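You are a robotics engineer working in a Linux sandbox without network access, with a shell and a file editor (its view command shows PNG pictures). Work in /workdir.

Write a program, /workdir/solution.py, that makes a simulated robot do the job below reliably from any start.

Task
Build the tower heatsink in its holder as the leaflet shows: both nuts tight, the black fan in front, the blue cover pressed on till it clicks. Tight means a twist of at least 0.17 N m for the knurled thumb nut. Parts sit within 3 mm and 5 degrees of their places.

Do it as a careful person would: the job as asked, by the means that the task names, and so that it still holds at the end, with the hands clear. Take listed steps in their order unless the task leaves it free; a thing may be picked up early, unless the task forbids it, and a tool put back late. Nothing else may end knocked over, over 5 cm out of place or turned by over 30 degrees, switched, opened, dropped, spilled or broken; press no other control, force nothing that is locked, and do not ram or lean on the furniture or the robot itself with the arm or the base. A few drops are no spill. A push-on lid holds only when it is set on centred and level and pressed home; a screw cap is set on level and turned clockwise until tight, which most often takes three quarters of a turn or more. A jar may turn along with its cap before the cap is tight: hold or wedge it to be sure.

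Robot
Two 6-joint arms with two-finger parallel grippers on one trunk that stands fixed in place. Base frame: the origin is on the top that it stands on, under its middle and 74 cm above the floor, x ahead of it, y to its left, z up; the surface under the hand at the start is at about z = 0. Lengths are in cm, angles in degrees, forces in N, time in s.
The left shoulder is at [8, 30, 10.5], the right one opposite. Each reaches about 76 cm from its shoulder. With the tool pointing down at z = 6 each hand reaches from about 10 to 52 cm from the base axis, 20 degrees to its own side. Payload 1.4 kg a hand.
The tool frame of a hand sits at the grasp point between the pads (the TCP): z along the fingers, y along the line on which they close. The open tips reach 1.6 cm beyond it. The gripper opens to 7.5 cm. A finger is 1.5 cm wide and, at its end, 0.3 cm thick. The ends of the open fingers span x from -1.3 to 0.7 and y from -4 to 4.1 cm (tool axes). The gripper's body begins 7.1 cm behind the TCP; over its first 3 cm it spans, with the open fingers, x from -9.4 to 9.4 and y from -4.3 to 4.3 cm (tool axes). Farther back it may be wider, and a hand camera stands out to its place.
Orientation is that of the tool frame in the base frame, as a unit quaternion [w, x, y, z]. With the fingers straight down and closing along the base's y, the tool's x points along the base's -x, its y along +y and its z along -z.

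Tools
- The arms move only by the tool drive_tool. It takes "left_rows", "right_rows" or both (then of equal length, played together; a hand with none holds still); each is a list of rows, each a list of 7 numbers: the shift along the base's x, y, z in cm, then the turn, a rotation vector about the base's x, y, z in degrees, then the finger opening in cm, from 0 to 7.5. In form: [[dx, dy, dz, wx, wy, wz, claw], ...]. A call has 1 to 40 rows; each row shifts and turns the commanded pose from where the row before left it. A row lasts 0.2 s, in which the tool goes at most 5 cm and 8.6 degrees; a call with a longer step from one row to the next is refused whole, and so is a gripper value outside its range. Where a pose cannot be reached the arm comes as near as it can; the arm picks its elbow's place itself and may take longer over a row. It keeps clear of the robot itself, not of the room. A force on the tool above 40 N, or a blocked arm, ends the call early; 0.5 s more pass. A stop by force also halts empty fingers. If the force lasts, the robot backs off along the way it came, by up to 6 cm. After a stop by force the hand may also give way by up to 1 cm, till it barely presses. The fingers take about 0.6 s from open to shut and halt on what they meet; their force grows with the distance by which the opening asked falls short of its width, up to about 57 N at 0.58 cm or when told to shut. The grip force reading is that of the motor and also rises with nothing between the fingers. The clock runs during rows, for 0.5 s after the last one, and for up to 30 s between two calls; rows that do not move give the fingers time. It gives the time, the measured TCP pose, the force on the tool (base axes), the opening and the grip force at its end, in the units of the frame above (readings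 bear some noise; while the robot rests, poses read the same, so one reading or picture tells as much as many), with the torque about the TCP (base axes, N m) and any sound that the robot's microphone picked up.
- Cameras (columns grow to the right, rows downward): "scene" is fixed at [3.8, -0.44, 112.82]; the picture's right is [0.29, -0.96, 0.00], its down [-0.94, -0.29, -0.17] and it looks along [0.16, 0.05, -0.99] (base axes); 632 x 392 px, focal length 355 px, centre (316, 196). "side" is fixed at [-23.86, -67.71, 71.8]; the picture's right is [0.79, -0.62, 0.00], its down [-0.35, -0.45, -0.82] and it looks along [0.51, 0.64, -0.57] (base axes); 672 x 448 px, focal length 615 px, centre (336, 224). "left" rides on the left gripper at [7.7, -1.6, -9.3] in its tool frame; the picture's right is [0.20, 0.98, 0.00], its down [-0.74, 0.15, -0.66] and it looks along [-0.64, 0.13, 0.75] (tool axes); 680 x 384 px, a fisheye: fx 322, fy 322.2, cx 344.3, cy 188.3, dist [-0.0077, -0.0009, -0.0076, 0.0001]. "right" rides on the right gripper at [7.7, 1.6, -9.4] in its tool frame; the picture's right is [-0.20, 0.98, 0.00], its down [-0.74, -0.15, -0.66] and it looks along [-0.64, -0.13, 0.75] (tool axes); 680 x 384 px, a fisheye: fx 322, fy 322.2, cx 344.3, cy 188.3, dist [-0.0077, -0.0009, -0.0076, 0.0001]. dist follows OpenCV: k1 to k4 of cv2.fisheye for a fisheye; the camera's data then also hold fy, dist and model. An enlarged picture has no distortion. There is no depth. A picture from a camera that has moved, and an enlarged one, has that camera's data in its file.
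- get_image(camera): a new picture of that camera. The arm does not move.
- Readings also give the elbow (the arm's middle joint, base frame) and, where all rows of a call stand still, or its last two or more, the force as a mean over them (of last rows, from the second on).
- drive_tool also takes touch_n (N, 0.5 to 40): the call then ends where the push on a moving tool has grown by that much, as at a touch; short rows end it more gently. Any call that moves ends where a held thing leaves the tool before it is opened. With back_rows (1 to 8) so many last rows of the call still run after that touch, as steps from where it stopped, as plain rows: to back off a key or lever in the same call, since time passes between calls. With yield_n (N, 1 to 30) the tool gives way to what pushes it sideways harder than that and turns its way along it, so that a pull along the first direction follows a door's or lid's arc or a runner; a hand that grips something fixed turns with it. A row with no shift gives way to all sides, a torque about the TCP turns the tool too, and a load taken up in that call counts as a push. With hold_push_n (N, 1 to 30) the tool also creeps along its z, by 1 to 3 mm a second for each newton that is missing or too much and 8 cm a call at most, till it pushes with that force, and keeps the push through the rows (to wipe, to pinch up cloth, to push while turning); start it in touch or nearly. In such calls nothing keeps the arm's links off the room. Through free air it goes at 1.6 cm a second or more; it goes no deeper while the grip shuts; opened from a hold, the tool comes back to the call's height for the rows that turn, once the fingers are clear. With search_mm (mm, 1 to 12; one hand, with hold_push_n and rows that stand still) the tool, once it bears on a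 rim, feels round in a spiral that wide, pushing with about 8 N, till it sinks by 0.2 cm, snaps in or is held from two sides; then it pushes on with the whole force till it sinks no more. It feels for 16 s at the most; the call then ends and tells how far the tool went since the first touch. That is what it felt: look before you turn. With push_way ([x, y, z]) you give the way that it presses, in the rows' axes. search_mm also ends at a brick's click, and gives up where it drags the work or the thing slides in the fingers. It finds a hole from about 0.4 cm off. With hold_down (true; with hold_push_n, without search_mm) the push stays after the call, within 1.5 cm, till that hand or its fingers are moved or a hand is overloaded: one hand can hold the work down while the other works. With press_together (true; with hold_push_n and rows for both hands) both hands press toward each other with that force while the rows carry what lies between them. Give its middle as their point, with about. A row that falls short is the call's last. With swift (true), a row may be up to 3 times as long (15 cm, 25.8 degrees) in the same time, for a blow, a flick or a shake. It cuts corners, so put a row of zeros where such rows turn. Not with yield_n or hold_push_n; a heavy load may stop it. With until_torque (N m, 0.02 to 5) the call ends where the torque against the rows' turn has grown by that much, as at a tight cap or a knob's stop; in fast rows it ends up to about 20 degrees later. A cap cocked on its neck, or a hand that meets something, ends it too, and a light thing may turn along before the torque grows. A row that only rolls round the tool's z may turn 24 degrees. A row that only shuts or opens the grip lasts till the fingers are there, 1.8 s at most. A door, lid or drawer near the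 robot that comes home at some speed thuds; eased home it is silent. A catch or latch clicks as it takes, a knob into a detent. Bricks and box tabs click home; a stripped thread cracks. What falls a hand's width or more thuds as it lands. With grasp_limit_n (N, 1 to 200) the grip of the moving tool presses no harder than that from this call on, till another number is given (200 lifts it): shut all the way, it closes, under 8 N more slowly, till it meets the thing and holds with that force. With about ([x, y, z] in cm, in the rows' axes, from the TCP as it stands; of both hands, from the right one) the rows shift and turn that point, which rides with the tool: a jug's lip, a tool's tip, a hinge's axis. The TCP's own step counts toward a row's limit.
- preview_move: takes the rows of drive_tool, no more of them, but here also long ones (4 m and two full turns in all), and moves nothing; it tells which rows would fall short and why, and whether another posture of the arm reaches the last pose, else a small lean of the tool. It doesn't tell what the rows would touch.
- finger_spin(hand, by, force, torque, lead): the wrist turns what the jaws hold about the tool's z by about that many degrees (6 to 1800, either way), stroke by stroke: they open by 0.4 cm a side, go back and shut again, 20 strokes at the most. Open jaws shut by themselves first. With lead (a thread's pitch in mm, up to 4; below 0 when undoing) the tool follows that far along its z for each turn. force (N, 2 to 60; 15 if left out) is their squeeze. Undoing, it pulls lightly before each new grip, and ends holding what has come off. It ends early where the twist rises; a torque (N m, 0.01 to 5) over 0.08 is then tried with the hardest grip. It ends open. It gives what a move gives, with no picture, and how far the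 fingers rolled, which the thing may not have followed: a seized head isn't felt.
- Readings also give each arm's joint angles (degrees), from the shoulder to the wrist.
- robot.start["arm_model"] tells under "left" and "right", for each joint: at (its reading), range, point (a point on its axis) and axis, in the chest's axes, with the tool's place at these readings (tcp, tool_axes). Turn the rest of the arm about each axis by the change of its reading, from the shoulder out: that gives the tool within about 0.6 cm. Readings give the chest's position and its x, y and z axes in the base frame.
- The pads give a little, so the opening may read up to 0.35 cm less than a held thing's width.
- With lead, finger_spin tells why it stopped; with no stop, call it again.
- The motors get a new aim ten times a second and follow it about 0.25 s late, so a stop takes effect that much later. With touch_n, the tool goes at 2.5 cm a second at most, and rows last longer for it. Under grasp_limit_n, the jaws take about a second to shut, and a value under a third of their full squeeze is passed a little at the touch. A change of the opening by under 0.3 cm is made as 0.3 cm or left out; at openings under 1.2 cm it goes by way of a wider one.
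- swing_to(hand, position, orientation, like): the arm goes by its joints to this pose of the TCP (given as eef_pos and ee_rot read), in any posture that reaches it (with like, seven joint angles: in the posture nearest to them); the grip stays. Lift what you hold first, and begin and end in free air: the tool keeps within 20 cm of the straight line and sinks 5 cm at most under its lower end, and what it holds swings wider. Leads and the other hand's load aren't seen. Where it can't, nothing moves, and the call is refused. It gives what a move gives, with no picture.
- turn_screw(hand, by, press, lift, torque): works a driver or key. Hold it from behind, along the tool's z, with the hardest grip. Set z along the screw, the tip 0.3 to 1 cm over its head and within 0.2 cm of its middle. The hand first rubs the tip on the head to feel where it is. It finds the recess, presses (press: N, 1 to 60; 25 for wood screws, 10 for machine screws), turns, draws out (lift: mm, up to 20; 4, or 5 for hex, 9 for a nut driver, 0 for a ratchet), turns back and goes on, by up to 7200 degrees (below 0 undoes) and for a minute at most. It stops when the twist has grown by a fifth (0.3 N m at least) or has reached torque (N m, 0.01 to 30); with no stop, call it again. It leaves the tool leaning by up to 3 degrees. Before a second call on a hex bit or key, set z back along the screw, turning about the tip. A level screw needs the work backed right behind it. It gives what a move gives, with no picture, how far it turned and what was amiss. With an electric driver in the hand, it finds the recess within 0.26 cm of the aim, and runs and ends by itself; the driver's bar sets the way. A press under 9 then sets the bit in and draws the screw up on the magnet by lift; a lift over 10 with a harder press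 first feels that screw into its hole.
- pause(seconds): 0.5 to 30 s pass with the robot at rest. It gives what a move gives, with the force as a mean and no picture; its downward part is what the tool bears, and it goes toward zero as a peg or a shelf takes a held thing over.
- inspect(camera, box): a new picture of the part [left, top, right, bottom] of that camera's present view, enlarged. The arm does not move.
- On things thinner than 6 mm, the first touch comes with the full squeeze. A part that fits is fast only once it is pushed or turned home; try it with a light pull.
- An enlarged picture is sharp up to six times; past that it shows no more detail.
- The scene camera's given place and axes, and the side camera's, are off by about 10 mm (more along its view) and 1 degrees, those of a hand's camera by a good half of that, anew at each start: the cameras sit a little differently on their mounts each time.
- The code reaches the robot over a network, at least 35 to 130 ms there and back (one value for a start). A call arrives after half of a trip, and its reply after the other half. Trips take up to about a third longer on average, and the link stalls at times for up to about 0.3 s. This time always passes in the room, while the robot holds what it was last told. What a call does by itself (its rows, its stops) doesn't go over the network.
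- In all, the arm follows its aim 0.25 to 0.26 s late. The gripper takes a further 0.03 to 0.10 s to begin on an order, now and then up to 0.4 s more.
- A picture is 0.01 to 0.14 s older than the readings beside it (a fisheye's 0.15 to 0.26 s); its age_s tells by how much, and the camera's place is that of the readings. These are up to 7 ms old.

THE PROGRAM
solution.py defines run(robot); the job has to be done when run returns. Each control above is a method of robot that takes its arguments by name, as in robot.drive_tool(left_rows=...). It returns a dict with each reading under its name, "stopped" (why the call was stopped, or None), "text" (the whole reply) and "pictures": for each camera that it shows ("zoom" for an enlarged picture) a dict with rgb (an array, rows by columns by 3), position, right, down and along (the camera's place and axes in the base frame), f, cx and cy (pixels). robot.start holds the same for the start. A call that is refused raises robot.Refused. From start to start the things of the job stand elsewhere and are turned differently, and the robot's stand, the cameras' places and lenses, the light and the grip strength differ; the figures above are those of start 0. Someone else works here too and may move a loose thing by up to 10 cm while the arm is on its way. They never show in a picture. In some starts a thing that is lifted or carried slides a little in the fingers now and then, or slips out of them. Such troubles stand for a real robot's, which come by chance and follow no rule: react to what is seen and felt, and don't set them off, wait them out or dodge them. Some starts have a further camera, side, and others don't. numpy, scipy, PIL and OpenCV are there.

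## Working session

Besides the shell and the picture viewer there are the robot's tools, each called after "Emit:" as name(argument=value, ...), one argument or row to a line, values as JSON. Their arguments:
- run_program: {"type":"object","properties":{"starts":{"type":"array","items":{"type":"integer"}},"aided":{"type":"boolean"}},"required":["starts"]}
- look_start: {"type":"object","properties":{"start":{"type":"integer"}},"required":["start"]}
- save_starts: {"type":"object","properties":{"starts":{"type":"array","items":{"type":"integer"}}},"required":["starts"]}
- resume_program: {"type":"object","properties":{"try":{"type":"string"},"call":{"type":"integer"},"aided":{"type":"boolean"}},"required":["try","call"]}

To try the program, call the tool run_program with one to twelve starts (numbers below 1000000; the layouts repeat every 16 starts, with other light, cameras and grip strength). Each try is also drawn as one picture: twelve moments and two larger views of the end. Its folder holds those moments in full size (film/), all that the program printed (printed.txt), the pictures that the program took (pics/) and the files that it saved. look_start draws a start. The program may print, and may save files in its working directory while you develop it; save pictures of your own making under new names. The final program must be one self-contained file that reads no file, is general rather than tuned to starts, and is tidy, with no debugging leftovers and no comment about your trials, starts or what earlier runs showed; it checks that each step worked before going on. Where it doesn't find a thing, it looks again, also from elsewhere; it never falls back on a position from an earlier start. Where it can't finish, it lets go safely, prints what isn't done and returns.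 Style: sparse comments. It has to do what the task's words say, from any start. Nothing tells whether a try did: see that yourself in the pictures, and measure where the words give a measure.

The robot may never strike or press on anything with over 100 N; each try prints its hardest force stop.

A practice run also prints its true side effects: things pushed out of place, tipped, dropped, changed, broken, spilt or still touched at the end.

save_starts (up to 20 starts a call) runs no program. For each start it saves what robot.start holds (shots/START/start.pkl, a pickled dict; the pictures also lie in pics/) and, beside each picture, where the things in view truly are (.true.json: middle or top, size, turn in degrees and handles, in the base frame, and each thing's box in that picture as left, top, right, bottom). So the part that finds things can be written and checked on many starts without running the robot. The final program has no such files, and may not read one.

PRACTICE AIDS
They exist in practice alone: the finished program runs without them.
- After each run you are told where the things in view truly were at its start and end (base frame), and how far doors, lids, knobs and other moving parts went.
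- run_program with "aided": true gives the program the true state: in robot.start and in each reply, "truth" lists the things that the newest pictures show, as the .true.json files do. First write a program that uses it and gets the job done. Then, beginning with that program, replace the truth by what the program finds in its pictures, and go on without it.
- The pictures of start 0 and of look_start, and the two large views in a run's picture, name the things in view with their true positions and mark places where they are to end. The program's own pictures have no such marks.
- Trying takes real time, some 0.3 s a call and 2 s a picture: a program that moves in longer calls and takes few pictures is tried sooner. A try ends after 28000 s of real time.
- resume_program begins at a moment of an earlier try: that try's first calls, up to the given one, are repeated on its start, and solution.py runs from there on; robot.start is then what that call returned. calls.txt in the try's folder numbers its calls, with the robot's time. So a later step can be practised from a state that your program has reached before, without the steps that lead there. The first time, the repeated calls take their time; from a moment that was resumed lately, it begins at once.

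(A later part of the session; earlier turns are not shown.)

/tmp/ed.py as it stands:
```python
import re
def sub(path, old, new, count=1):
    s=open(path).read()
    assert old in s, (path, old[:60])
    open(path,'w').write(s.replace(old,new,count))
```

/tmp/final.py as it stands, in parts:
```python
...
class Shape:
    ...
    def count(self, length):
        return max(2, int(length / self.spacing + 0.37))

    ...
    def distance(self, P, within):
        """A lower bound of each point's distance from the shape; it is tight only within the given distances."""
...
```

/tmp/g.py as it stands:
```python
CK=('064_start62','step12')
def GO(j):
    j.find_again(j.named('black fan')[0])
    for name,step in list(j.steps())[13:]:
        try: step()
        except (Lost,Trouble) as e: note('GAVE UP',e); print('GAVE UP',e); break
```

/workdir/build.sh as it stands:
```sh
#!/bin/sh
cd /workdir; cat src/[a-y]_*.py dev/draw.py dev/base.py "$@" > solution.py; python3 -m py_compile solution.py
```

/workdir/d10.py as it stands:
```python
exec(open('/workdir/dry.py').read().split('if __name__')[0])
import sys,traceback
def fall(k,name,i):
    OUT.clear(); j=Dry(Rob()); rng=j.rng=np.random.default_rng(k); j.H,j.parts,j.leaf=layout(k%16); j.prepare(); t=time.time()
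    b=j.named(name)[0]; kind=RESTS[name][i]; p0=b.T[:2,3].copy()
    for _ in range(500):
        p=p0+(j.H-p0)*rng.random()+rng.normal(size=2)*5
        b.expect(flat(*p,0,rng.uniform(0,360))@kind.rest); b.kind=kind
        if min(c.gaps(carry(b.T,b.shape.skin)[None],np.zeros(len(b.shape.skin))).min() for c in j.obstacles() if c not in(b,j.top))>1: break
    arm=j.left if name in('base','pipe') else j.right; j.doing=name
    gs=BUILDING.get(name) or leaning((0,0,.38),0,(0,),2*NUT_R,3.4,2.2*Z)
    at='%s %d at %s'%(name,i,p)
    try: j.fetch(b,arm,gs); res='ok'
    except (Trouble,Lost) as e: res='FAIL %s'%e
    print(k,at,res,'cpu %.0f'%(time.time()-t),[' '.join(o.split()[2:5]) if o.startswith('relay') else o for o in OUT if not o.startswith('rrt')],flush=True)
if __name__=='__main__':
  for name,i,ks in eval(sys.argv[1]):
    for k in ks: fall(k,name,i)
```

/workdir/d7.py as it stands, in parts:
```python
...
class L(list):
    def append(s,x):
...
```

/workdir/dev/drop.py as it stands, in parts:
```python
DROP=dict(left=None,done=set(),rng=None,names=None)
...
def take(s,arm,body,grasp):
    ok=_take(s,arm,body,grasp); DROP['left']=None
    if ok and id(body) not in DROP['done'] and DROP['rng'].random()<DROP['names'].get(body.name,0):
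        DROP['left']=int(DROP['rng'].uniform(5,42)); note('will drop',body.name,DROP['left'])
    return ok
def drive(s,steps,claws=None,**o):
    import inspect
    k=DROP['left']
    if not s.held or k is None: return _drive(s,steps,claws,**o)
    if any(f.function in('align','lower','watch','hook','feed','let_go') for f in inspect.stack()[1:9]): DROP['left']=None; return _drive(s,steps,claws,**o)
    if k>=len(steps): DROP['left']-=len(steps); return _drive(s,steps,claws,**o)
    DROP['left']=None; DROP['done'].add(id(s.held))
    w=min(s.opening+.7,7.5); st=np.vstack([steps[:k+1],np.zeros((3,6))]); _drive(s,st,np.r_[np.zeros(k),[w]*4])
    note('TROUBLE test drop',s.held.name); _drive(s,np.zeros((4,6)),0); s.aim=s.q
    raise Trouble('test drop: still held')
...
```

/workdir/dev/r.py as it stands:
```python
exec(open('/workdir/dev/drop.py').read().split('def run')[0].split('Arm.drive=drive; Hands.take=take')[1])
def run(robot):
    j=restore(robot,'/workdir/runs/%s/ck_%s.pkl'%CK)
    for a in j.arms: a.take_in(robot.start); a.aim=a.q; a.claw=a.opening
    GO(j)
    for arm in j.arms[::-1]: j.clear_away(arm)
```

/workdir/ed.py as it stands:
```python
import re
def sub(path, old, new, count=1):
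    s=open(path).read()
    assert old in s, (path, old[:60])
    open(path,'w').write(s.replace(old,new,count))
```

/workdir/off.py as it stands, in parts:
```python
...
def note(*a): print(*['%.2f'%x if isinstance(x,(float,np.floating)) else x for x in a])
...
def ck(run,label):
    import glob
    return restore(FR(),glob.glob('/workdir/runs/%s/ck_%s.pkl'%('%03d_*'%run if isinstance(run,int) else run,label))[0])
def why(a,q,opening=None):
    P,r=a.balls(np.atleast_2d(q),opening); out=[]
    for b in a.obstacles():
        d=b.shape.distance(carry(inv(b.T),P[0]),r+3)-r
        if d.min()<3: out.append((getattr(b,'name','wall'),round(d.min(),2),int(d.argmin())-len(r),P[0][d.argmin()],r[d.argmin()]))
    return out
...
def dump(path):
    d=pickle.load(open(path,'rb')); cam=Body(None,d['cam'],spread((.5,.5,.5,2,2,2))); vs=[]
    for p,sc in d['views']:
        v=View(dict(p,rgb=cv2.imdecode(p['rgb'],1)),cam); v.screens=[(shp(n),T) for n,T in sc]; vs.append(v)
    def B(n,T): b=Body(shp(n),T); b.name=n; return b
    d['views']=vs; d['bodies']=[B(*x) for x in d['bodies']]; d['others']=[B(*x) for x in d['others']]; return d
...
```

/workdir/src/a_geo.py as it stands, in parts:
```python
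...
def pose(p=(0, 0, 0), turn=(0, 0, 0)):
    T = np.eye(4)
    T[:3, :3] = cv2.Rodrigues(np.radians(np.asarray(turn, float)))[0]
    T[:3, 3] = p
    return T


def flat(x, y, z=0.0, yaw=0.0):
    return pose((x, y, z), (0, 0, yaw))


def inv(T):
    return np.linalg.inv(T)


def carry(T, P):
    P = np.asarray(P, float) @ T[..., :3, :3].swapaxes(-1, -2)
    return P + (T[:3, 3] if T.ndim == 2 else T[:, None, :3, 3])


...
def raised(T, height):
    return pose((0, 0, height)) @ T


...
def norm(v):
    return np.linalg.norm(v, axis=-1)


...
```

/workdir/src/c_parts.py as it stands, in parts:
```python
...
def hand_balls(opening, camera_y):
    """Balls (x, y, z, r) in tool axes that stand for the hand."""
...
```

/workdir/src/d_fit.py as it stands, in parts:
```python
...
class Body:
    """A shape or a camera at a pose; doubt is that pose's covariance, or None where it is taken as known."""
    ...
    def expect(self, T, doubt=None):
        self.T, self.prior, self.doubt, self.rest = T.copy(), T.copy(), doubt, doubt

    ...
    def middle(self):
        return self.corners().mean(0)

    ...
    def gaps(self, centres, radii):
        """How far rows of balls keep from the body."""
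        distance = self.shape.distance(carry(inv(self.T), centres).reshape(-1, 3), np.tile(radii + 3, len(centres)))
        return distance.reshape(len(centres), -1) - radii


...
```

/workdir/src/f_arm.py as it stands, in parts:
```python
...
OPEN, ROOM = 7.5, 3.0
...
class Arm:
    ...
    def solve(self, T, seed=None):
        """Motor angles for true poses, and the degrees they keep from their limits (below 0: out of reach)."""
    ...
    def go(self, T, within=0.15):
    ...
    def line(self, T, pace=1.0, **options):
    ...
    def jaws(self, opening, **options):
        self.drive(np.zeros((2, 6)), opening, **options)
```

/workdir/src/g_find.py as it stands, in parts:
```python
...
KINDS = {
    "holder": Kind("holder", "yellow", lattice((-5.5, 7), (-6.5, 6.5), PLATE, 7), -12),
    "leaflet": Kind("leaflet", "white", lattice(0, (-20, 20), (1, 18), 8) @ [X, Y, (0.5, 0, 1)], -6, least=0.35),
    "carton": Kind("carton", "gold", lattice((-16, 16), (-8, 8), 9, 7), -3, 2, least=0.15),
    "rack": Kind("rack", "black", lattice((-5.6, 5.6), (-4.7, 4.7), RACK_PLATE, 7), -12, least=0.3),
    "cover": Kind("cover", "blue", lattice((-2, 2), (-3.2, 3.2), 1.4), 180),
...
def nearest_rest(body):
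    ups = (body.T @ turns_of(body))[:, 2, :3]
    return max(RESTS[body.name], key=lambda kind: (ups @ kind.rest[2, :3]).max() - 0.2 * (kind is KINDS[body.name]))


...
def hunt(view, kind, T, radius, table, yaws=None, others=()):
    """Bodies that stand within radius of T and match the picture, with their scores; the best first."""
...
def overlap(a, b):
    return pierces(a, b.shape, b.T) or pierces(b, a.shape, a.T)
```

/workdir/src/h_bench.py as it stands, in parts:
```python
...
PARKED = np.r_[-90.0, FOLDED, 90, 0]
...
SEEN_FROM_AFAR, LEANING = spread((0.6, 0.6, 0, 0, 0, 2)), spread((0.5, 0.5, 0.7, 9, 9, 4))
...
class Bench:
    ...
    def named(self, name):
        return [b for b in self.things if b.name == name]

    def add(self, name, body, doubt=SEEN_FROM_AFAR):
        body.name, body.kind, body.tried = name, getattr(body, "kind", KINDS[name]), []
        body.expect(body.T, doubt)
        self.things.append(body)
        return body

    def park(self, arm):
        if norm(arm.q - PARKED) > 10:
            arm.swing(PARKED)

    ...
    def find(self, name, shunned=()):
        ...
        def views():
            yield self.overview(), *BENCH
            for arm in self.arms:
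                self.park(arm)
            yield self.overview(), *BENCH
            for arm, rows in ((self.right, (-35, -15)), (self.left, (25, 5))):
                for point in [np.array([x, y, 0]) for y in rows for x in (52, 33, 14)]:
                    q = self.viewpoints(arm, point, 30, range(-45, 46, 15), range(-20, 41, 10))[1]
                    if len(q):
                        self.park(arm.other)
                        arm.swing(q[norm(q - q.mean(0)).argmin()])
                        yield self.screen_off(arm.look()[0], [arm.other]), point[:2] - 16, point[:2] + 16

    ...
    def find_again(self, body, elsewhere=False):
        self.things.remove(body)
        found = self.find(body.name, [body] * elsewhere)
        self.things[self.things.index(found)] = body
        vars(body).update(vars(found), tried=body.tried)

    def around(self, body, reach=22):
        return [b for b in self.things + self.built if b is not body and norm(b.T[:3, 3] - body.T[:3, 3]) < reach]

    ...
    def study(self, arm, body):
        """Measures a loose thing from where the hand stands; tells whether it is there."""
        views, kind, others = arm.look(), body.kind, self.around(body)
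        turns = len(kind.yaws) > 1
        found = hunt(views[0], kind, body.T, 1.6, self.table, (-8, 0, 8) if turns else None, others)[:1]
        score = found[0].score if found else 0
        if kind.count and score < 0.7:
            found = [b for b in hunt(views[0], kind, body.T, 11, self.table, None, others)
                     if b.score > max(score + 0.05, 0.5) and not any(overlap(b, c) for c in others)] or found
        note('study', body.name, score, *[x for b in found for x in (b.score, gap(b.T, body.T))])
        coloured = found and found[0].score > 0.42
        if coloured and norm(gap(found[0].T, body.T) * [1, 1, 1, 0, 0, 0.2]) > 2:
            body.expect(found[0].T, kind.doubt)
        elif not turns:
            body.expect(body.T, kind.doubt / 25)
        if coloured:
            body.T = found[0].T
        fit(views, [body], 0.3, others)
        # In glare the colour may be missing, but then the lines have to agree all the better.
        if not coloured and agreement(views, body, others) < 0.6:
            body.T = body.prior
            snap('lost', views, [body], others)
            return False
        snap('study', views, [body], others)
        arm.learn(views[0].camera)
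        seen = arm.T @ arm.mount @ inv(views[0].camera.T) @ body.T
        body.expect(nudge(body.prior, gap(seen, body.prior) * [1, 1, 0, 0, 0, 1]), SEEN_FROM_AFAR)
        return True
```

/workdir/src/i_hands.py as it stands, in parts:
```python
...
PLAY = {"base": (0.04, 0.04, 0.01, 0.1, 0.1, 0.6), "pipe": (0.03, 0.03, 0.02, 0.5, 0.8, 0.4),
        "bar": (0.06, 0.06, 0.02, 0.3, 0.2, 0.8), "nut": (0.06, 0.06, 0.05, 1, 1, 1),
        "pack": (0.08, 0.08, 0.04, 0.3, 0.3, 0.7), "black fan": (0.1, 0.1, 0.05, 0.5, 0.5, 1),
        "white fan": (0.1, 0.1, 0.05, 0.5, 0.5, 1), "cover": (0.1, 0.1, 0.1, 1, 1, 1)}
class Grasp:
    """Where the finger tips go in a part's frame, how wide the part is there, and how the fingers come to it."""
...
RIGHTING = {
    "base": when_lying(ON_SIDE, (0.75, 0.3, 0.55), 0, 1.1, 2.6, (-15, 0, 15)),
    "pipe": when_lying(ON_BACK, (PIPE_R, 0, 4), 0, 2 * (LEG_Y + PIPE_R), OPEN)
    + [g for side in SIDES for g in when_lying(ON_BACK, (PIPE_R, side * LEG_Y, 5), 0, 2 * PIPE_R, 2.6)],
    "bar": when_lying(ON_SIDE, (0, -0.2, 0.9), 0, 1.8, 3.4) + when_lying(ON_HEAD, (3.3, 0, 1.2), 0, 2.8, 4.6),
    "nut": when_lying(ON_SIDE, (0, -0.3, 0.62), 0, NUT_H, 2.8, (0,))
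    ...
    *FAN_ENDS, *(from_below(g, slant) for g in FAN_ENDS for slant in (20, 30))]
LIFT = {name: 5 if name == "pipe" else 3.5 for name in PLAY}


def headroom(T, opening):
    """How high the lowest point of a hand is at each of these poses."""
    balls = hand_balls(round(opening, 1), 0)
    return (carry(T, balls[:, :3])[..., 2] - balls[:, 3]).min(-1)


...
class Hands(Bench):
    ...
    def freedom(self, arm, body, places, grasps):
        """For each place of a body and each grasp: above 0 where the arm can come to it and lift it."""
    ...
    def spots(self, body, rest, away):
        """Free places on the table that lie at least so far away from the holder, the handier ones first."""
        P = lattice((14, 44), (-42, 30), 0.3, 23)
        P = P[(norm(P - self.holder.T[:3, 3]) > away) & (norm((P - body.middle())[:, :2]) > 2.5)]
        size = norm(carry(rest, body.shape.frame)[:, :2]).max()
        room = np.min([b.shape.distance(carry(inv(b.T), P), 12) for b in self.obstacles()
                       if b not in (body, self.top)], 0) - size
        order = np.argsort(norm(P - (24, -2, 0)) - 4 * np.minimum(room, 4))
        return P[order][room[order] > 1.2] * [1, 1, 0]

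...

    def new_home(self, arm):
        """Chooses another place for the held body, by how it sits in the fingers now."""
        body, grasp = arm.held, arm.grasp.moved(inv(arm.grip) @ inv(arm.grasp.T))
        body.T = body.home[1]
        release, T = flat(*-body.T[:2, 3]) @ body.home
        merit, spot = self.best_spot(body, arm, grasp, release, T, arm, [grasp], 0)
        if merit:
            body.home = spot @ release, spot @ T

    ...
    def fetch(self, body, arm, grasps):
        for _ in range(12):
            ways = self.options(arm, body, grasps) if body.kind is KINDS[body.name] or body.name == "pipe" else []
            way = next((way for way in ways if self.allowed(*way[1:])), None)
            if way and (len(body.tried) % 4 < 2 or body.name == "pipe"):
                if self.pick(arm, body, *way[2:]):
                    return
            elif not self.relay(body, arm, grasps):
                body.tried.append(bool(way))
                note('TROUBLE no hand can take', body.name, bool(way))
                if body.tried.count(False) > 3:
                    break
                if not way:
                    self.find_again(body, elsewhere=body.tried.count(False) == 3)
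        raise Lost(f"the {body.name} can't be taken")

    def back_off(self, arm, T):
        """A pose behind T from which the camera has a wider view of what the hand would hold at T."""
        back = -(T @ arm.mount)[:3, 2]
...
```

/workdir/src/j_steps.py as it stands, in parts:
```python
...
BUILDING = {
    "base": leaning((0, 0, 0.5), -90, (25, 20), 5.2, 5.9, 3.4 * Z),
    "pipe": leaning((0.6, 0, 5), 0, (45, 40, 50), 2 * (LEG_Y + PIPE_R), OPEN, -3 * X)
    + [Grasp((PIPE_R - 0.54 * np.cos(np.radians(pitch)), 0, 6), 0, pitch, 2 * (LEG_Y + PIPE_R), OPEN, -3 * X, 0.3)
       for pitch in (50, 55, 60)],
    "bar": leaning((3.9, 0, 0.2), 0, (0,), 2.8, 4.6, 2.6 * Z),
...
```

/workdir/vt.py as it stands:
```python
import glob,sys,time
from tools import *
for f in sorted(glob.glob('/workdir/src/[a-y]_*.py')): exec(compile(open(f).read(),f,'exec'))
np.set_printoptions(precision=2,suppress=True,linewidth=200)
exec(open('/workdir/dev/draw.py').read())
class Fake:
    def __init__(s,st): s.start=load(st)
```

View /workdir/v/a.png

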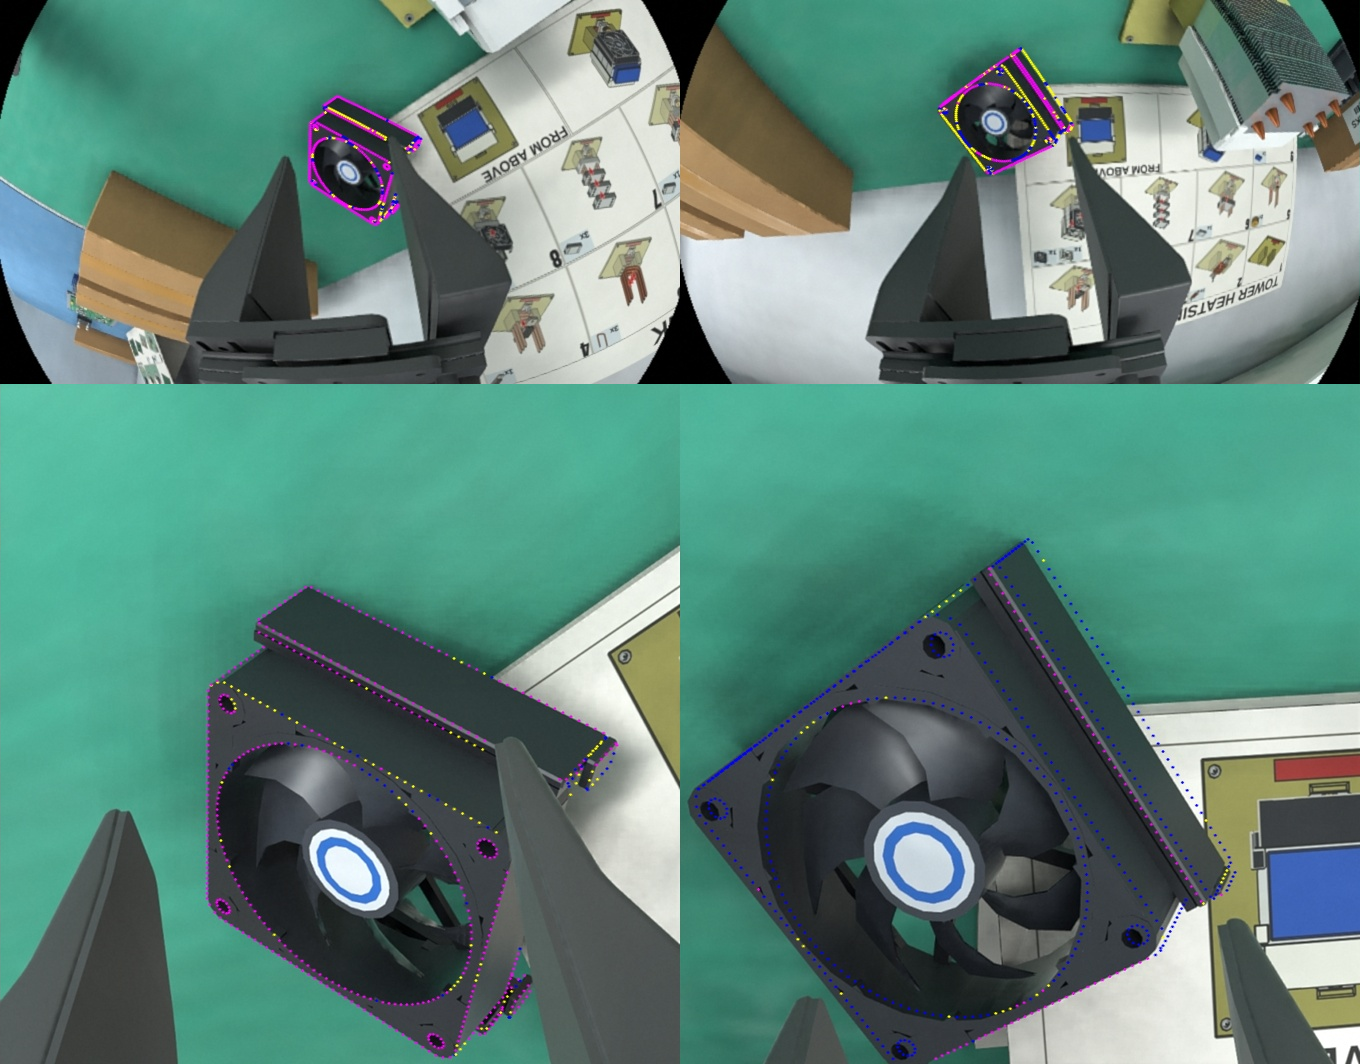

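```bash
cd /workdir; cat > /tmp/t.py <<'EOF'
exec(open('/workdir/off.py').read())
j=ck('064_start62','step12'); d=dump('/workdir/runs/065_start62/dbg/0744_examine.pkl')
b=j.named('black fan')[0]; b.expect(d['bodies'][0].T,SEEN_FROM_AFAR); b.kind=nearest_rest(b); b.tried=[]
print(b.T.round(2), b.middle(), j.named('leaflet')[0].T[:3,3])
j.robot=None
for a in j.arms: a.q=a.aim=PARKED
a=j.right
for k,g in enumerate(RIGHTING['black fan']):
    T=b.T@g.T
    if T[2,2]>-0.25: continue
    q,room=a.solve([T,b.T@g.before,raised(T,3.5)])
    print(k,g.yaw,g.pitch,g.width,T[:3,2].round(2),'head %.1f'%headroom(T[None],g.opening)[0],room.round(0),[(w[0],w[1]) for w in why(a,q[0],g.opening) if w[0]!='black fan'] if room[0]>-90 else '', j.freedom(a,b,[b.T],[g]))
EOF
OMP_NUM_THREADS=1 python3 /tmp/t.py
```

```text
[[  0.48  -0.65   0.58  43.42]
 [  0.41   0.76   0.51 -25.27]
 [ -0.77  -0.01   0.64   1.48]
 [  0.     0.     0.     1.  ]] [ 45.81 -23.17   4.1 ] [47.34 -0.95 -0.  ]
76 90 -30 3.61 [-0.86  0.4  -0.32] head 1.1 [-99. -99. -99.]  [[0.]]
85 270 30 3.61 [-0.86  0.4  -0.32] head -2.5 [-99. -99. -99.]  [[0.]]
90 90 30 3.61 [ 0.28 -0.91 -0.31] head -2.7 [ -9. -15. -14.] [('leaflet', np.float64(1.9)), ('holder', np.float64(-2.7)), ('base', np.float64(-2.87)), ('pipe', np.float64(-2.78)), ('pipe', np.float64(-1.98)), ('pipe', np.float64(-1.27)), ('bar', np.float64(-3.66)), ('nut', np.float64(-3.24)), ('pack', np.float64(-2.69)), ('pack', np.float64(-3.51)), ('pack', np.float64(-1.56)), ('pack', np.float64(-2.76)), ('white fan', np.float64(-3.5)), ('wall', np.float64(-2.2)), ('wall', np.float64(0.87))] [[0.]]
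91 270 -30 3.61 [ 0.28 -0.91 -0.31] head 0.9 [-23. -31. -29.] [('leaflet', np.float64(-0.08)), ('holder', np.float64(-2.22)), ('base', np.float64(-0.24)), ('pipe', np.float64(-1.25)), ('pipe', np.float64(-1.04)), ('pipe', np.float64(0.09)), ('bar', np.float64(0.38)), ('nut', np.float64(1.35)), ('pack', np.float64(0.49)), ('pack', np.float64(1.97)), ('pack', np.float64(1.14)), ('white fan', np.float64(-1.12)), ('wall', np.float64(-0.25)), ('wall', np.float64(1.61))] [[0.]]
96 90 -30 2.51 [-0.18 -0.82 -0.55] head 4.0 [-99. -99. -99.]  [[0.]]
97 90 -15 2.51 [-0.39 -0.69 -0.61] head 4.2 [-99. -99. -99.]  [[0.]]
98 90 0 2.51 [-0.58 -0.51 -0.64] head 4.2 [-99. -99. -99.]  [[0.]]
99 90 15 2.51 [-0.73 -0.29 -0.62] head 4.2 [-99. -99. -99.]  [[0.]]
100 90 30 2.51 [-0.83 -0.06 -0.55] head 4.2 [-99. -99. -99.]  [[0.]]
101 270 -30 2.51 [-0.83 -0.06 -0.55] head 4.2 [-99. -99. -99.]  [[0.]]
102 270 -15 2.51 [-0.73 -0.29 -0.62] head 4.2 [-99. -99. -99.]  [[0.]]
103 270 0 2.51 [-0.58 -0.51 -0.64] head 4.2 [-99. -99. -99.]  [[0.]]
104 270 15 2.51 [-0.39 -0.69 -0.61] head 4.2 [-99. -99. -99.]  [[0.]]
105 270 30 2.51 [-0.18 -0.82 -0.55] head 4.2 [-99. -99. -99.]  [[0.]]
116 90 -30 2.51 [ 0.   -0.63 -0.78] head 4.6 [ -4. -13. -12.] [('leaflet', np.float64(0.29)), ('white fan', np.float64(1.05)), ('wall', np.float64(-1.04))] [[0.]]
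117 90 -30 2.51 [ 0.09 -0.5  -0.86] head 4.6 [-2.  1. -2.] [('leaflet', np.float64(0.32)), ('white fan', np.float64(2.03)), ('wall', np.float64(0.24))] [[0.]]
118 90 -15 2.51 [-0.2  -0.5  -0.84] head 4.6 [-20. -99. -30.] [('leaflet', np.float64(-1.18)), ('wall', np.float64(0.11))] [[0.]]
119 90 -15 2.51 [-0.1  -0.39 -0.92] head 4.6 [ -3. -12. -11.] [('leaflet', np.float64(0.31)), ('wall', np.float64(-0.85))] [[0.]]
120 90 0 2.51 [-0.38 -0.34 -0.86] head 4.6 [-99. -99. -99.]  [[0.]]
121 90 0 2.51 [-0.26 -0.23 -0.94] head 4.6 [-15. -99. -26.] [('leaflet', np.float64(0.03)), ('wall', np.float64(-0.29))] [[0.]]
122 90 15 2.51 [-0.52 -0.14 -0.84] head 4.6 [-99. -99. -99.]  [[0.]]
123 90 15 2.51 [-0.39 -0.05 -0.92] head 4.6 [-99. -99. -99.]  [[0.]]
124 90 30 2.51 [-0.61  0.08 -0.78] head 4.6 [-99. -99. -99.]  [[0.]]
125 90 30 2.51 [-0.48  0.15 -0.87] head 4.6 [-99. -99. -99.]  [[0.]]
126 270 -30 2.51 [-0.61  0.08 -0.78] head 4.6 [-99. -99. -99.]  [[0.]]
127 270 -30 2.51 [-0.48  0.15 -0.87] head 4.6 [-99. -99. -99.]  [[0.]]
128 270 -15 2.51 [-0.52 -0.14 -0.84] head 4.6 [-99. -99. -99.]  [[0.]]
129 270 -15 2.51 [-0.39 -0.05 -0.92] head 4.6 [-99. -99. -99.]  [[0.]]
130 270 0 2.51 [-0.38 -0.34 -0.86] head 4.6 [-99. -99. -99.]  [[0.]]
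131 270 0 2.51 [-0.26 -0.23 -0.94] head 4.6 [-99. -99. -99.]  [[0.]]
132 270 15 2.51 [-0.2  -0.5  -0.84] head 4.6 [-99. -99. -99.]  [[0.]]
133 270 15 2.51 [-0.1  -0.39 -0.92] head 4.6 [-17. -99. -99.] [('leaflet', np.float64(-3.03)), ('white fan', np.float64(2.64)), ('wall', np.float64(1.14))] [[0.]]
134 270 30 2.51 [ 0.   -0.63 -0.78] head 4.6 [-24. -99. -99.] [('leaflet', np.float64(-2.39)), ('pack', np.float64(2.99)), ('white fan', np.float64(0.38)), ('wall', np.float64(1.34))] [[0.]]
135 270 30 2.51 [ 0.09 -0.5  -0.86] head 4.6 [  0. -11.  -9.] [('leaflet', np.float64(-0.88)), ('pack', np.float64(2.59)), ('pack', np.float64(2.23)), ('white fan', np.float64(-0.09)), ('wall', np.float64(-0.74))] [[0.]]
```

```bash
cd /workdir; cat > /tmp/e.py <<'EOF'
exec(open('/workdir/ed.py').read())
sub('src/i_hands.py','''                body.tried.append(bool(way))
                note('TROUBLE no hand can take', body.name, bool(way))
                if body.tried.count(False) > 3:
                    break
                if not way:
                    self.find_again(body, elsewhere=body.tried.count(False) == 3)
''','''                body.tried.append(bool(way))
                stuck = body.tried.count(False)
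                note('TROUBLE no hand can take', body.name, bool(way))
                if stuck > 4:
                    break
                if not way:
                    if stuck in (2, 3):
                        self.shove(body)
                    self.find_again(body, elsewhere=stuck == 4)
''')
sub('src/i_hands.py','''    def new_home(self, arm):''','''    def shove(self, body):
        """Pushes a part that no hand can take toward free room."""
        balls, middle, others, plans = hand_balls(0, 0), body.middle(), self.around(body, 50), []
        for heading in range(0, 360, 30):
            frame = flat(*middle[:2], 0, heading)
            shifts = [pose(far * frame[:3, 0]) for far in (0, 3, 6.5)]
            moved = [Body(body.shape, raised(shift @ body.T, 0.3)) for shift in shifts[1:]]
            if any(overlap(a, b) for a in moved for b in others):
                continue
            tips = carry(inv(frame) @ body.T, body.shape.corners)[:, 0].min() - 1.5, 0, middle[2] - 0.3
            pushes = [Grasp(tips, yaw, pitch, 0, 0, 3 * Z) for yaw in range(0, 360, 30) for pitch in (0, 15, 30, 45)]
            T, end = frame @ [g.T for g in pushes], moved[-1].middle()
            apart = body.gaps(carry(T, balls[:, :3]), balls[:, 3]).min(1) > 0.3
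            room = min([b.shape.distance(carry(inv(b.T), [end]), 10)[0] for b in others], default=10)
            for arm in self.arms:
                free = self.freedom(arm, body, shifts @ frame, pushes).min(0) * apart
                if free.any():
                    merit = min(free.max(), 0.8) + 0.1 * room - 0.04 * norm(end - HANDY)
                    plans.append((merit, arm, T[free.argmax()], shifts[-1]))
        if plans:
            _, arm, T, shift = max(plans, key=lambda plan: plan[0])
            note('TROUBLE shove', len(plans), arm.side, T[:3, 3], T[:3, 2], shift[:3, 3])
            self.park(arm.other)
            arm.jaws(0)
            arm.go(T, 0.3)
            arm.line(shift @ T, 0.5, touch_n=12)
            arm.line(raised(shift @ T, LIFT[body.name]))
            arm.line(raised(arm.T, 4))
            arm.jaws(OPEN)

    def new_home(self, arm):''')
sub('src/i_hands.py','''norm(P - (24, -2, 0)) - 4''','''norm(P - HANDY) - 4''')
sub('src/i_hands.py','''LIFT = {name: 5 if name == "pipe" else 3.5 for name in PLAY}
''','''LIFT = {name: 5 if name == "pipe" else 3.5 for name in PLAY}
HANDY = (24, -2, 0)
''')
EOF
python3 /tmp/e.py; cat > /tmp/t.py <<'EOF'
exec(open('/workdir/off.py').read())
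j=ck('064_start62','step12'); d=dump('/workdir/runs/065_start62/dbg/0744_examine.pkl')
b=j.named('black fan')[0]; b.expect(d['bodies'][0].T,SEEN_FROM_AFAR); b.kind=nearest_rest(b); b.tried=[]
j.robot=None
for a in j.arms: a.q=a.aim=PARKED; a.robot=None
t=time.time()
try: j.shove(b)
except AttributeError as e: print(e,time.time()-t)
EOF
OMP_NUM_THREADS=1 python3 /tmp/t.py
```

```text
TROUBLE shove 5 right [ 51.17 -27.2    5.23] [ 0.61  0.35 -0.71] [-5.63  3.25  0.  ]
'NoneType' object has no attribute 'drive_tool' 2.154583692550659
```

```bash
cd /workdir; cat > /tmp/e.py <<'EOF'
exec(open('/workdir/ed.py').read())
sub('src/i_hands.py','''            arm.line(raised(arm.T, 4))
            arm.jaws(OPEN)
''','''            self.park(arm)
            arm.jaws(OPEN)
''')
EOF
python3 /tmp/e.py; ./build.sh dev/r.py /tmp/g.py
```

```text
(no output)
```

Emit:
resume_program(
  try="064_start62",
  call=737,
)

```text
start 62: the program ran to its end; ended at 2275 s after 324 calls; force stops 0; side effects: none; picture: runs/066_start62/film.png
truly, at the start (base frame, cm): copper base block middle [10.6, 10.9, 1.6], turned 82.0 degrees; looped heat pipe middle [35.6, 23.5, 7.0], turned -90.0 degrees; looped heat pipe middle [39.4, 23.5, 7.0], turned -90.0 degrees; looped heat pipe middle [43.4, 23.5, 7.0], turned -90.0 degrees; clamp bar middle [22.7, 29.9, 0.9], turned 95.0 degrees; fin pack middle [12.2, -2.3, 1.0], turned 16.0 degrees; fin pack middle [26.5, -38.0, 1.0], turned -55.0 degrees; fin pack middle [23.2, -22.2, 1.0], turned 150.0 degrees; fin pack middle [48.1, -31.7, 1.0], turned -26.0 degrees; slide-on fan middle [33.9, -23.3, 4.2], turned -112.0 degrees; slide-on fan middle [35.9, -35.9, 4.2], turned -81.0 degrees; knurled thumb nut middle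 [32.3, 13.4, 0.7], turned -128.0 degrees; knurled thumb nut middle [19.9, 11.1, 0.7], turned -101.0 degrees; top cover middle [39.6, 11.5, 0.7], turned -100.0 degrees; carton middle [43.0, 48.5, 4.5], turned 0.0 degrees; carton middle [43.0, -54.5, 4.5], turned 0.0 degrees
truly, at the end (base frame, cm): copper base block middle [32.0, -5.5, 2.4], turned 89.0 degrees; clamp bar middle [32.0, -5.5, 3.1], turned 90.0 degrees; fin pack middle [32.0, -5.5, 11.8], turned 90.0 degrees; slide-on fan middle [28.7, -5.5, 8.9], turned -90.0 degrees; slide-on fan middle [35.3, -5.5, 8.9], turned 90.0 degrees; knurled thumb nut middle [27.8, -5.4, 3.7], turned 81.0 degrees; top cover middle [32.0, -5.5, 13.5], turned -90.0 degrees; carton middle [43.0, 48.5, 4.5], turned 0.0 degrees; carton middle [43.0, -54.5, 4.5], turned 0.0 degrees
```

```bash
cd /workdir; grep -E "find|examine|chosen|TROUBLE|relay|GAVE|width|seated|HEARD" runs/066_start62/log.txt | sed 's/np.float64//g' | cut -c1-170
```

```text
730 find black fan
738 find black fan (0.0, array([ 42.3, -22. ]))
744 examine black fan 97:0.33 90:0.31 89:0.31 0:0.31 89:0.30 89:0.29 90:0.28 89:0.28
744 examine black fan 50:0.66 50:0.66 50:0.65 89:0.62 45:0.54 45:0.54 90:0.50 90:0.44
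744 chosen 2 [-18.24  48.13  38.02] [(0.67), (0.46), (0.57), (0.44)] 
744 TROUBLE no hand can take black fan False
751 find black fan
759 find black fan (0.0, array([ 42.3, -22. ]))
765 examine black fan 179:0.33 0:0.32 89:0.31 89:0.31 89:0.31 91:0.30 89:0.29 89:0.29
765 examine black fan 50:0.65 89:0.60 45:0.53 90:0.49 90:0.42 72:0.40 88:0.40 90:0.40
765 chosen 2 [-18.22  48.15  37.99] [(0.67), (0.46), (0.56), (0.45)] 
765 TROUBLE no hand can take black fan False
765 TROUBLE shove 5 right [ 51.17 -27.15   5.18] [ 0.61  0.35 -0.71] [-5.63  3.25  0.  ]
779 find black fan ((0.7387355041983114), array([ 46.12, -19.58]))
785 examine black fan 90:0.71 90:0.71 89:0.71 90:0.71 90:0.67 90:0.67 90:0.62 90:0.62
785 chosen 2 [-10.28  89.57  10.28] [(0.57), (0.46), (0.52), (0.47)] 
843 relay black fan left 0.10 1 [18.13  5.08  5.28] [  34.84 -109.14   13.95] False 90 15
848 relay black fan right 0.17 0 [18.09 -2.73  0.  ] [ 0.  0. 60.] False 90 -30
860 width 2.70 2.51
899 examine black fan 173:0.57 6:0.56 179:0.43 90:0.31 0:0.30 89:0.29 90:0.28 89:0.28
899 examine black fan 173:0.57 6:0.56 179:0.43 22:0.33 90:0.31 0:0.30 21:0.30 89:0.29
899 chosen 3 [-153.43  -86.97   -8.74] [(0.54), (0.28), (0.49), (0.27)] 
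908 relay black fan left 1.00 1 [20.3   9.15  1.81] [ 23.51 -87.75  23.51] True 0 -40
919 width 0.49 0.58
932 examine black fan 89:0.61 89:0.61 89:0.57 89:0.57 90:0.56 90:0.56 89:0.48 90:0.48
932 examine black fan 90:0.61 89:0.61 89:0.57 89:0.57 89:0.56 89:0.56 90:0.52 90:0.52
932 chosen 1 [ 23.18 -87.82  23.18] [(0.54), (0.24), (0.48), (0.26)] 
934 relay black fan left 0.77 0 [15.36  0.55  0.  ] [ 0.  0. 60.] True 180 -25
944 width 0.65 0.58
957 examine black fan 0:0.55 0:0.51 179:0.50 179:0.49 0:0.39 0:0.37 179:0.37 179:0.29
957 examine black fan 0:0.55 0:0.51 179:0.50 179:0.49 22:0.43 90:0.40 16:0.40 0:0.39
957 chosen 0 [ 0.   -0.   59.62] [(0.42), (0.21), (0.36), (0.19)] 
966 width 2.42 2.51
996 seated black fan 0.52 0.52 [ 0.05 -0.02 -0.1   0.21 -0.82 -0.14] 
996 relay cover left 1.05 0 [16.73 -2.73  0.  ] [  0.   0. 120.] True 90 20
1005 width 4.71 4.80
1023 width 4.72 4.80
1038 seated cover 0.65 0.65 [-0.07  0.06 -0.05  0.47 -0.44 -0.07] 
1045 HEARD snap
```

```bash
cd /workdir; awk '$1>=785 && $1<=900' runs/066_start62/log.txt | sed 's/np.float64//g' | cut -c1-170; ls runs/066_start62/dbg | head -50 | tr '\n' ' '
```

```text
785 examine black fan 90:0.71 90:0.71 89:0.71 90:0.71 90:0.67 90:0.67 90:0.62 90:0.62
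785 fine 0.71 [(0.6423078566318907), (0.5022295674948073)] 90.00
785 chosen 2 [-10.28  89.57  10.28] [(0.57), (0.46), (0.52), (0.47)] 
843 relay black fan left 0.10 1 [18.13  5.08  5.28] [  34.84 -109.14   13.95] False 90 15
844 goal 2.55
844 rrt 5 2.20
848 study black fan 0.55 0.63 [   7.36    1.92   -0.      0.     -0.   -179.46] 0.61 [   7.36    1.93   -0.      0.     -0.   -179.21]
848 relay black fan right 0.17 0 [18.09 -2.73  0.  ] [ 0.  0. 60.] False 90 -30
848 rrt 9 2.20
850 goal 3.00
853 study black fan 0.72 0.72 [ 0.12 -0.17 -0.   -0.    0.   -0.55]
853 goal 0.70
856 study black fan 0.61 0.61 [-0.25  0.13 -0.    0.   -0.    0.64]
859 grasp miss [-0.02 -0.02  0.02 -0.02 -0.35 -0.01]
860 width 2.70 2.51
862 grip black fan 0.07 [-0.03 -0.    0.02  0.01  0.12 -0.14] 0.23 [-0.19 -0.61  0.67 -0.11 -0.46  2.39]
862 goal 2.87
862 rrt 6 2.20
866 lower [ 0.02 -0.35  1.77 -0.79  0.14  0.03] [-0.6 -1.1 -0.2]
868 grip black fan 0.11 [-0.    0.03  0.01  0.17  0.03  0.36] 0.28 [-0.63 -0.17  1.   -2.17 -1.69 -1.14]
872 lower [-0.01 -0.01  1.78 -0.09 -0.25  0.43] [-1.1 -2.2 -1.6]
874 grip black fan 0.11 [-0.01  0.02  0.01  0.12  0.02  0.32] 0.29 [-0.6  -0.15  1.02 -2.58 -1.45 -0.8 ]
878 lower [-0.04 -0.05  1.76 -0.21 -0.22  0.28] [-0.8 -0.8 -1.3]
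880 grip black fan 0.11 [ 0.04  0.02 -0.01  0.13 -0.17  0.26] 0.28 [-0.57 -0.13  1.01 -2.66 -1.35 -0.76]
884 lower [ 0.08 -0.24  1.8  -0.42 -0.33  0.16] [-0.1 -0.9 -0.2]
886 grip black fan 0.11 [ 0.02 -0.01 -0.01 -0.06 -0.04 -0.02] 0.31 [-0.58 -0.12  0.98 -2.71 -1.56 -0.8 ]
886 SLID
890 lower [ 0.3  -0.14  0.45 -0.37 -0.84 -0.09] [-0.6 -2.5  0.4]
893 study black fan 0.55 0.55 [-0.92 -1.05  0.   -0.   -0.   -0.85]
899 examine black fan 173:0.57 6:0.56 179:0.43 90:0.31 0:0.30 89:0.29 90:0.28 89:0.28
899 fine 0.57 [(0.5333710286321462), (0.539747298358499)] 173.38
899 examine black fan 173:0.57 6:0.56 179:0.43 22:0.33 90:0.31 0:0.30 21:0.30 89:0.29
899 fine 0.57 [(0.5333710286321462), (0.539747298358499)] 173.38
899 chosen 3 [-153.43  -86.97   -8.74] [(0.54), (0.28), (0.49), (0.27)] 
0744_examine.jpg 0744_examine.pkl 0765_examine.jpg 0765_examine.pkl 0785_examine.jpg 0785_examine.pkl 0848_study.jpg 0848_study.pkl 0853_study.jpg 0853_study.pkl 0856_study.jpg 0856_study.pkl 0862_grip.jpg 0862_grip.pkl 0868_grip.jpg 0868_grip.pkl 0874_grip.jpg 0874_grip.pkl 0880_grip.jpg 0880_grip.pkl 0886_grip.jpg 0886_grip.pkl 0893_study.jpg 0893_study.pkl 0899_examine.jpg 0899_examine.pkl 0912_study.jpg 0912_study.pkl 0914_study.jpg 0914_study.pkl 0921_grip.jpg 0921_grip.pkl 0926_study.jpg 0926_study.pkl 0932_examine.jpg 0932_examine.pkl 0937_study.jpg 0937_study.pkl 0939_study.jpg 0939_study.pkl 0946_grip.jpg 0946_grip.pkl 0951_lost.jpg 0951_lost.pkl 0957_examine.jpg 0957_examine.pkl 0961_study.jpg 0961_study.pkl 0963_study.jpg 0963_study.pkl 
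```

```bash
cd /workdir; cat > /tmp/e.py <<'EOF'
exec(open('/workdir/ed.py').read())
sub('src/h_bench.py','''            found = [b for b in hunt(views[0], kind, body.T, 11, self.table, None, others)
''','''            # One view doesn't tell the ends of a fallen part apart.
            yaws = None if kind is KINDS[body.name] else range(-40, 41, 8)
            found = [b for b in hunt(views[0], kind, body.T, 11, self.table, yaws, others)
''')
sub('dev/drop.py','''id(body) not in DROP['done'] and DROP['rng'].random()<DROP['names'].get(body.name,0):''','''getattr(s,'drops',{}).get(id(body),0)<REPEAT.get(body.name,1) and (body.name not in REPEAT or grasp in BUILDING[body.name]) and DROP['rng'].random()<DROP['names'].get(body.name,0):
        DROP['job']=s''')
sub('dev/drop.py','''DROP['left']=None; DROP['done'].add(id(s.held))
''','''DROP['left']=None; DROP['done'].add(id(s.held)); d=vars(DROP['job']).setdefault('drops',{}); d[id(s.held)]=d.get(id(s.held),0)+1; s.held.tried=[]
''')
s=open('dev/drop.py').read()
s=s[:s.index('SEED=2')]+'''SEED=3
NAMES={'black fan':1,'white fan':1}
REPEAT={'black fan':3,'white fan':3}
'''
open('dev/drop.py','w').write(s)
EOF
python3 /tmp/e.py; cat dd.sh sum2.sh; PAT='TROUBLE|GAVE|TIGHT|LIMIT|Error|rror' ./dd.sh "[0]" "[2]" | grep -v "rrt\|fan f2/line/lower 0.15" | tail; OMP_NUM_THREADS=1 timeout 400 python3 d10.py "[('black fan',2,range(2))]" | tail
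```

```text
#!/bin/sh
# dd.sh A B : two dry runs in parallel
cd /workdir; export OMP_NUM_THREADS=1 OPENBLAS_NUM_THREADS=1
python3 dry.py "$1" > /tmp/a.txt 2>&1 & python3 dry.py "$2" > /tmp/b.txt 2>&1; wait; cat /tmp/a.txt /tmp/b.txt | sed 's/Not done.*//; s/The heatsink is built./ok/' | awk '/^==/{printf "\n%s",$0;next} /^   cpu/{printf "%s",$0;next} {printf "\n%s",$0}'
#!/bin/sh
# compact summary of drop tests
cd /workdir; for r in runs/$1_*; do echo "== $r $(cat $r/printed.txt | cut -c1-100 | tr '\n' ';')"; grep -E "^[0-9]+ +(TROUBLE|STOP|slipped|find|GAVE|relay|examine)" $r/log.txt | grep -v "slipped out\|left the tool\|find [a-z ]*$" | sed 's/np.float64//g; s/array//g; s/\(relay [a-z ]* [0-9.]* [0-9]\) .*/\1/; s/\(examine\) [a-z ]* \([0-9]:[0-9.]*\).*/=\2/; s/TROUBLE test drop/\nDROP/; s/slipped at//; s/find [a-z ]*/f/; s/\([0-9]\.[0-9][0-9]\)[0-9]*/\1/g; s/\([1-9][0-9]*\)\.[0-9]*/\1/g; s/[][(),]//g; s/  */ /g; s/\b0\./\./g; s/stopped in row [0-9]* //; s/the readings.*//' | cut -c1-60 | sed 's/^[0-9]* \([=f0-9 -]\)/\1/' | uniq | tr '\n' ';' | sed 's/;*\([0-9]*\) ;DROP/\n \1 DROP/g'; echo; done

== 0 ok   cpu 51 rows 3277 relays ['bar', 'pack', 'white', 'cover'] spans [64, 56]
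     TIGHTGOAL 0.28 hover/put/set_pipe
     TIGHT pack f2/travel/swing -0.26 [('wall', -0.26, -9)]
     TIGHT pack f2/line/take -0.26 [('wall', -0.26, -9)]
     TIGHT pack f2/line/pick -0.26 [('wall', -0.26, -9)]
     TIGHT pack f2/travel/swing 0.01 [('wall', 0.01, -85)]
== 2 ok   cpu 54 rows 3477 relays ['bar', 'pack', 'pack', 'white', 'cover'] spans [68, 68]
     TIGHTGOAL 0.28 hover/put/set_pipeTraceback (most recent call last):
  File "/workdir/d10.py", line 18, in <module>
    for k in ks: fall(k,name,i)
                 ~~~~^^^^^^^^^^
  File "/workdir/d10.py", line 13, in fall
    try: j.fetch(b,arm,gs); res='ok'
         ~~~~~~~^^^^^^^^^^
  File "/workdir/src/i_hands.py", line 298, in fetch
    self.find_again(body, elsewhere=stuck == 4)
    ~~~~~~~~~~~~~~~^^^^^^^^^^^^^^^^^^^^^^^^^^^^
  File "/workdir/src/h_bench.py", line 226, in find_again
    found = self.find(body.name, [body] * elsewhere)
  File "/workdir/src/h_bench.py", line 202, in find
    for k, (view, low, high) in enumerate(views()):
                                ~~~~~~~~~^^^^^^^^^
  File "/workdir/src/h_bench.py", line 189, in views
    yield self.overview(), *BENCH
          ~~~~~~~~~~~~~^^
  File "/workdir/src/h_bench.py", line 60, in overview
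    wide = View(self.robot.get_image(camera="scene")["pictures"]["scene"])
                ^^^^^^^^^^^^^^^^^^^^
AttributeError: 'Rob' object has no attribute 'get_image'
```

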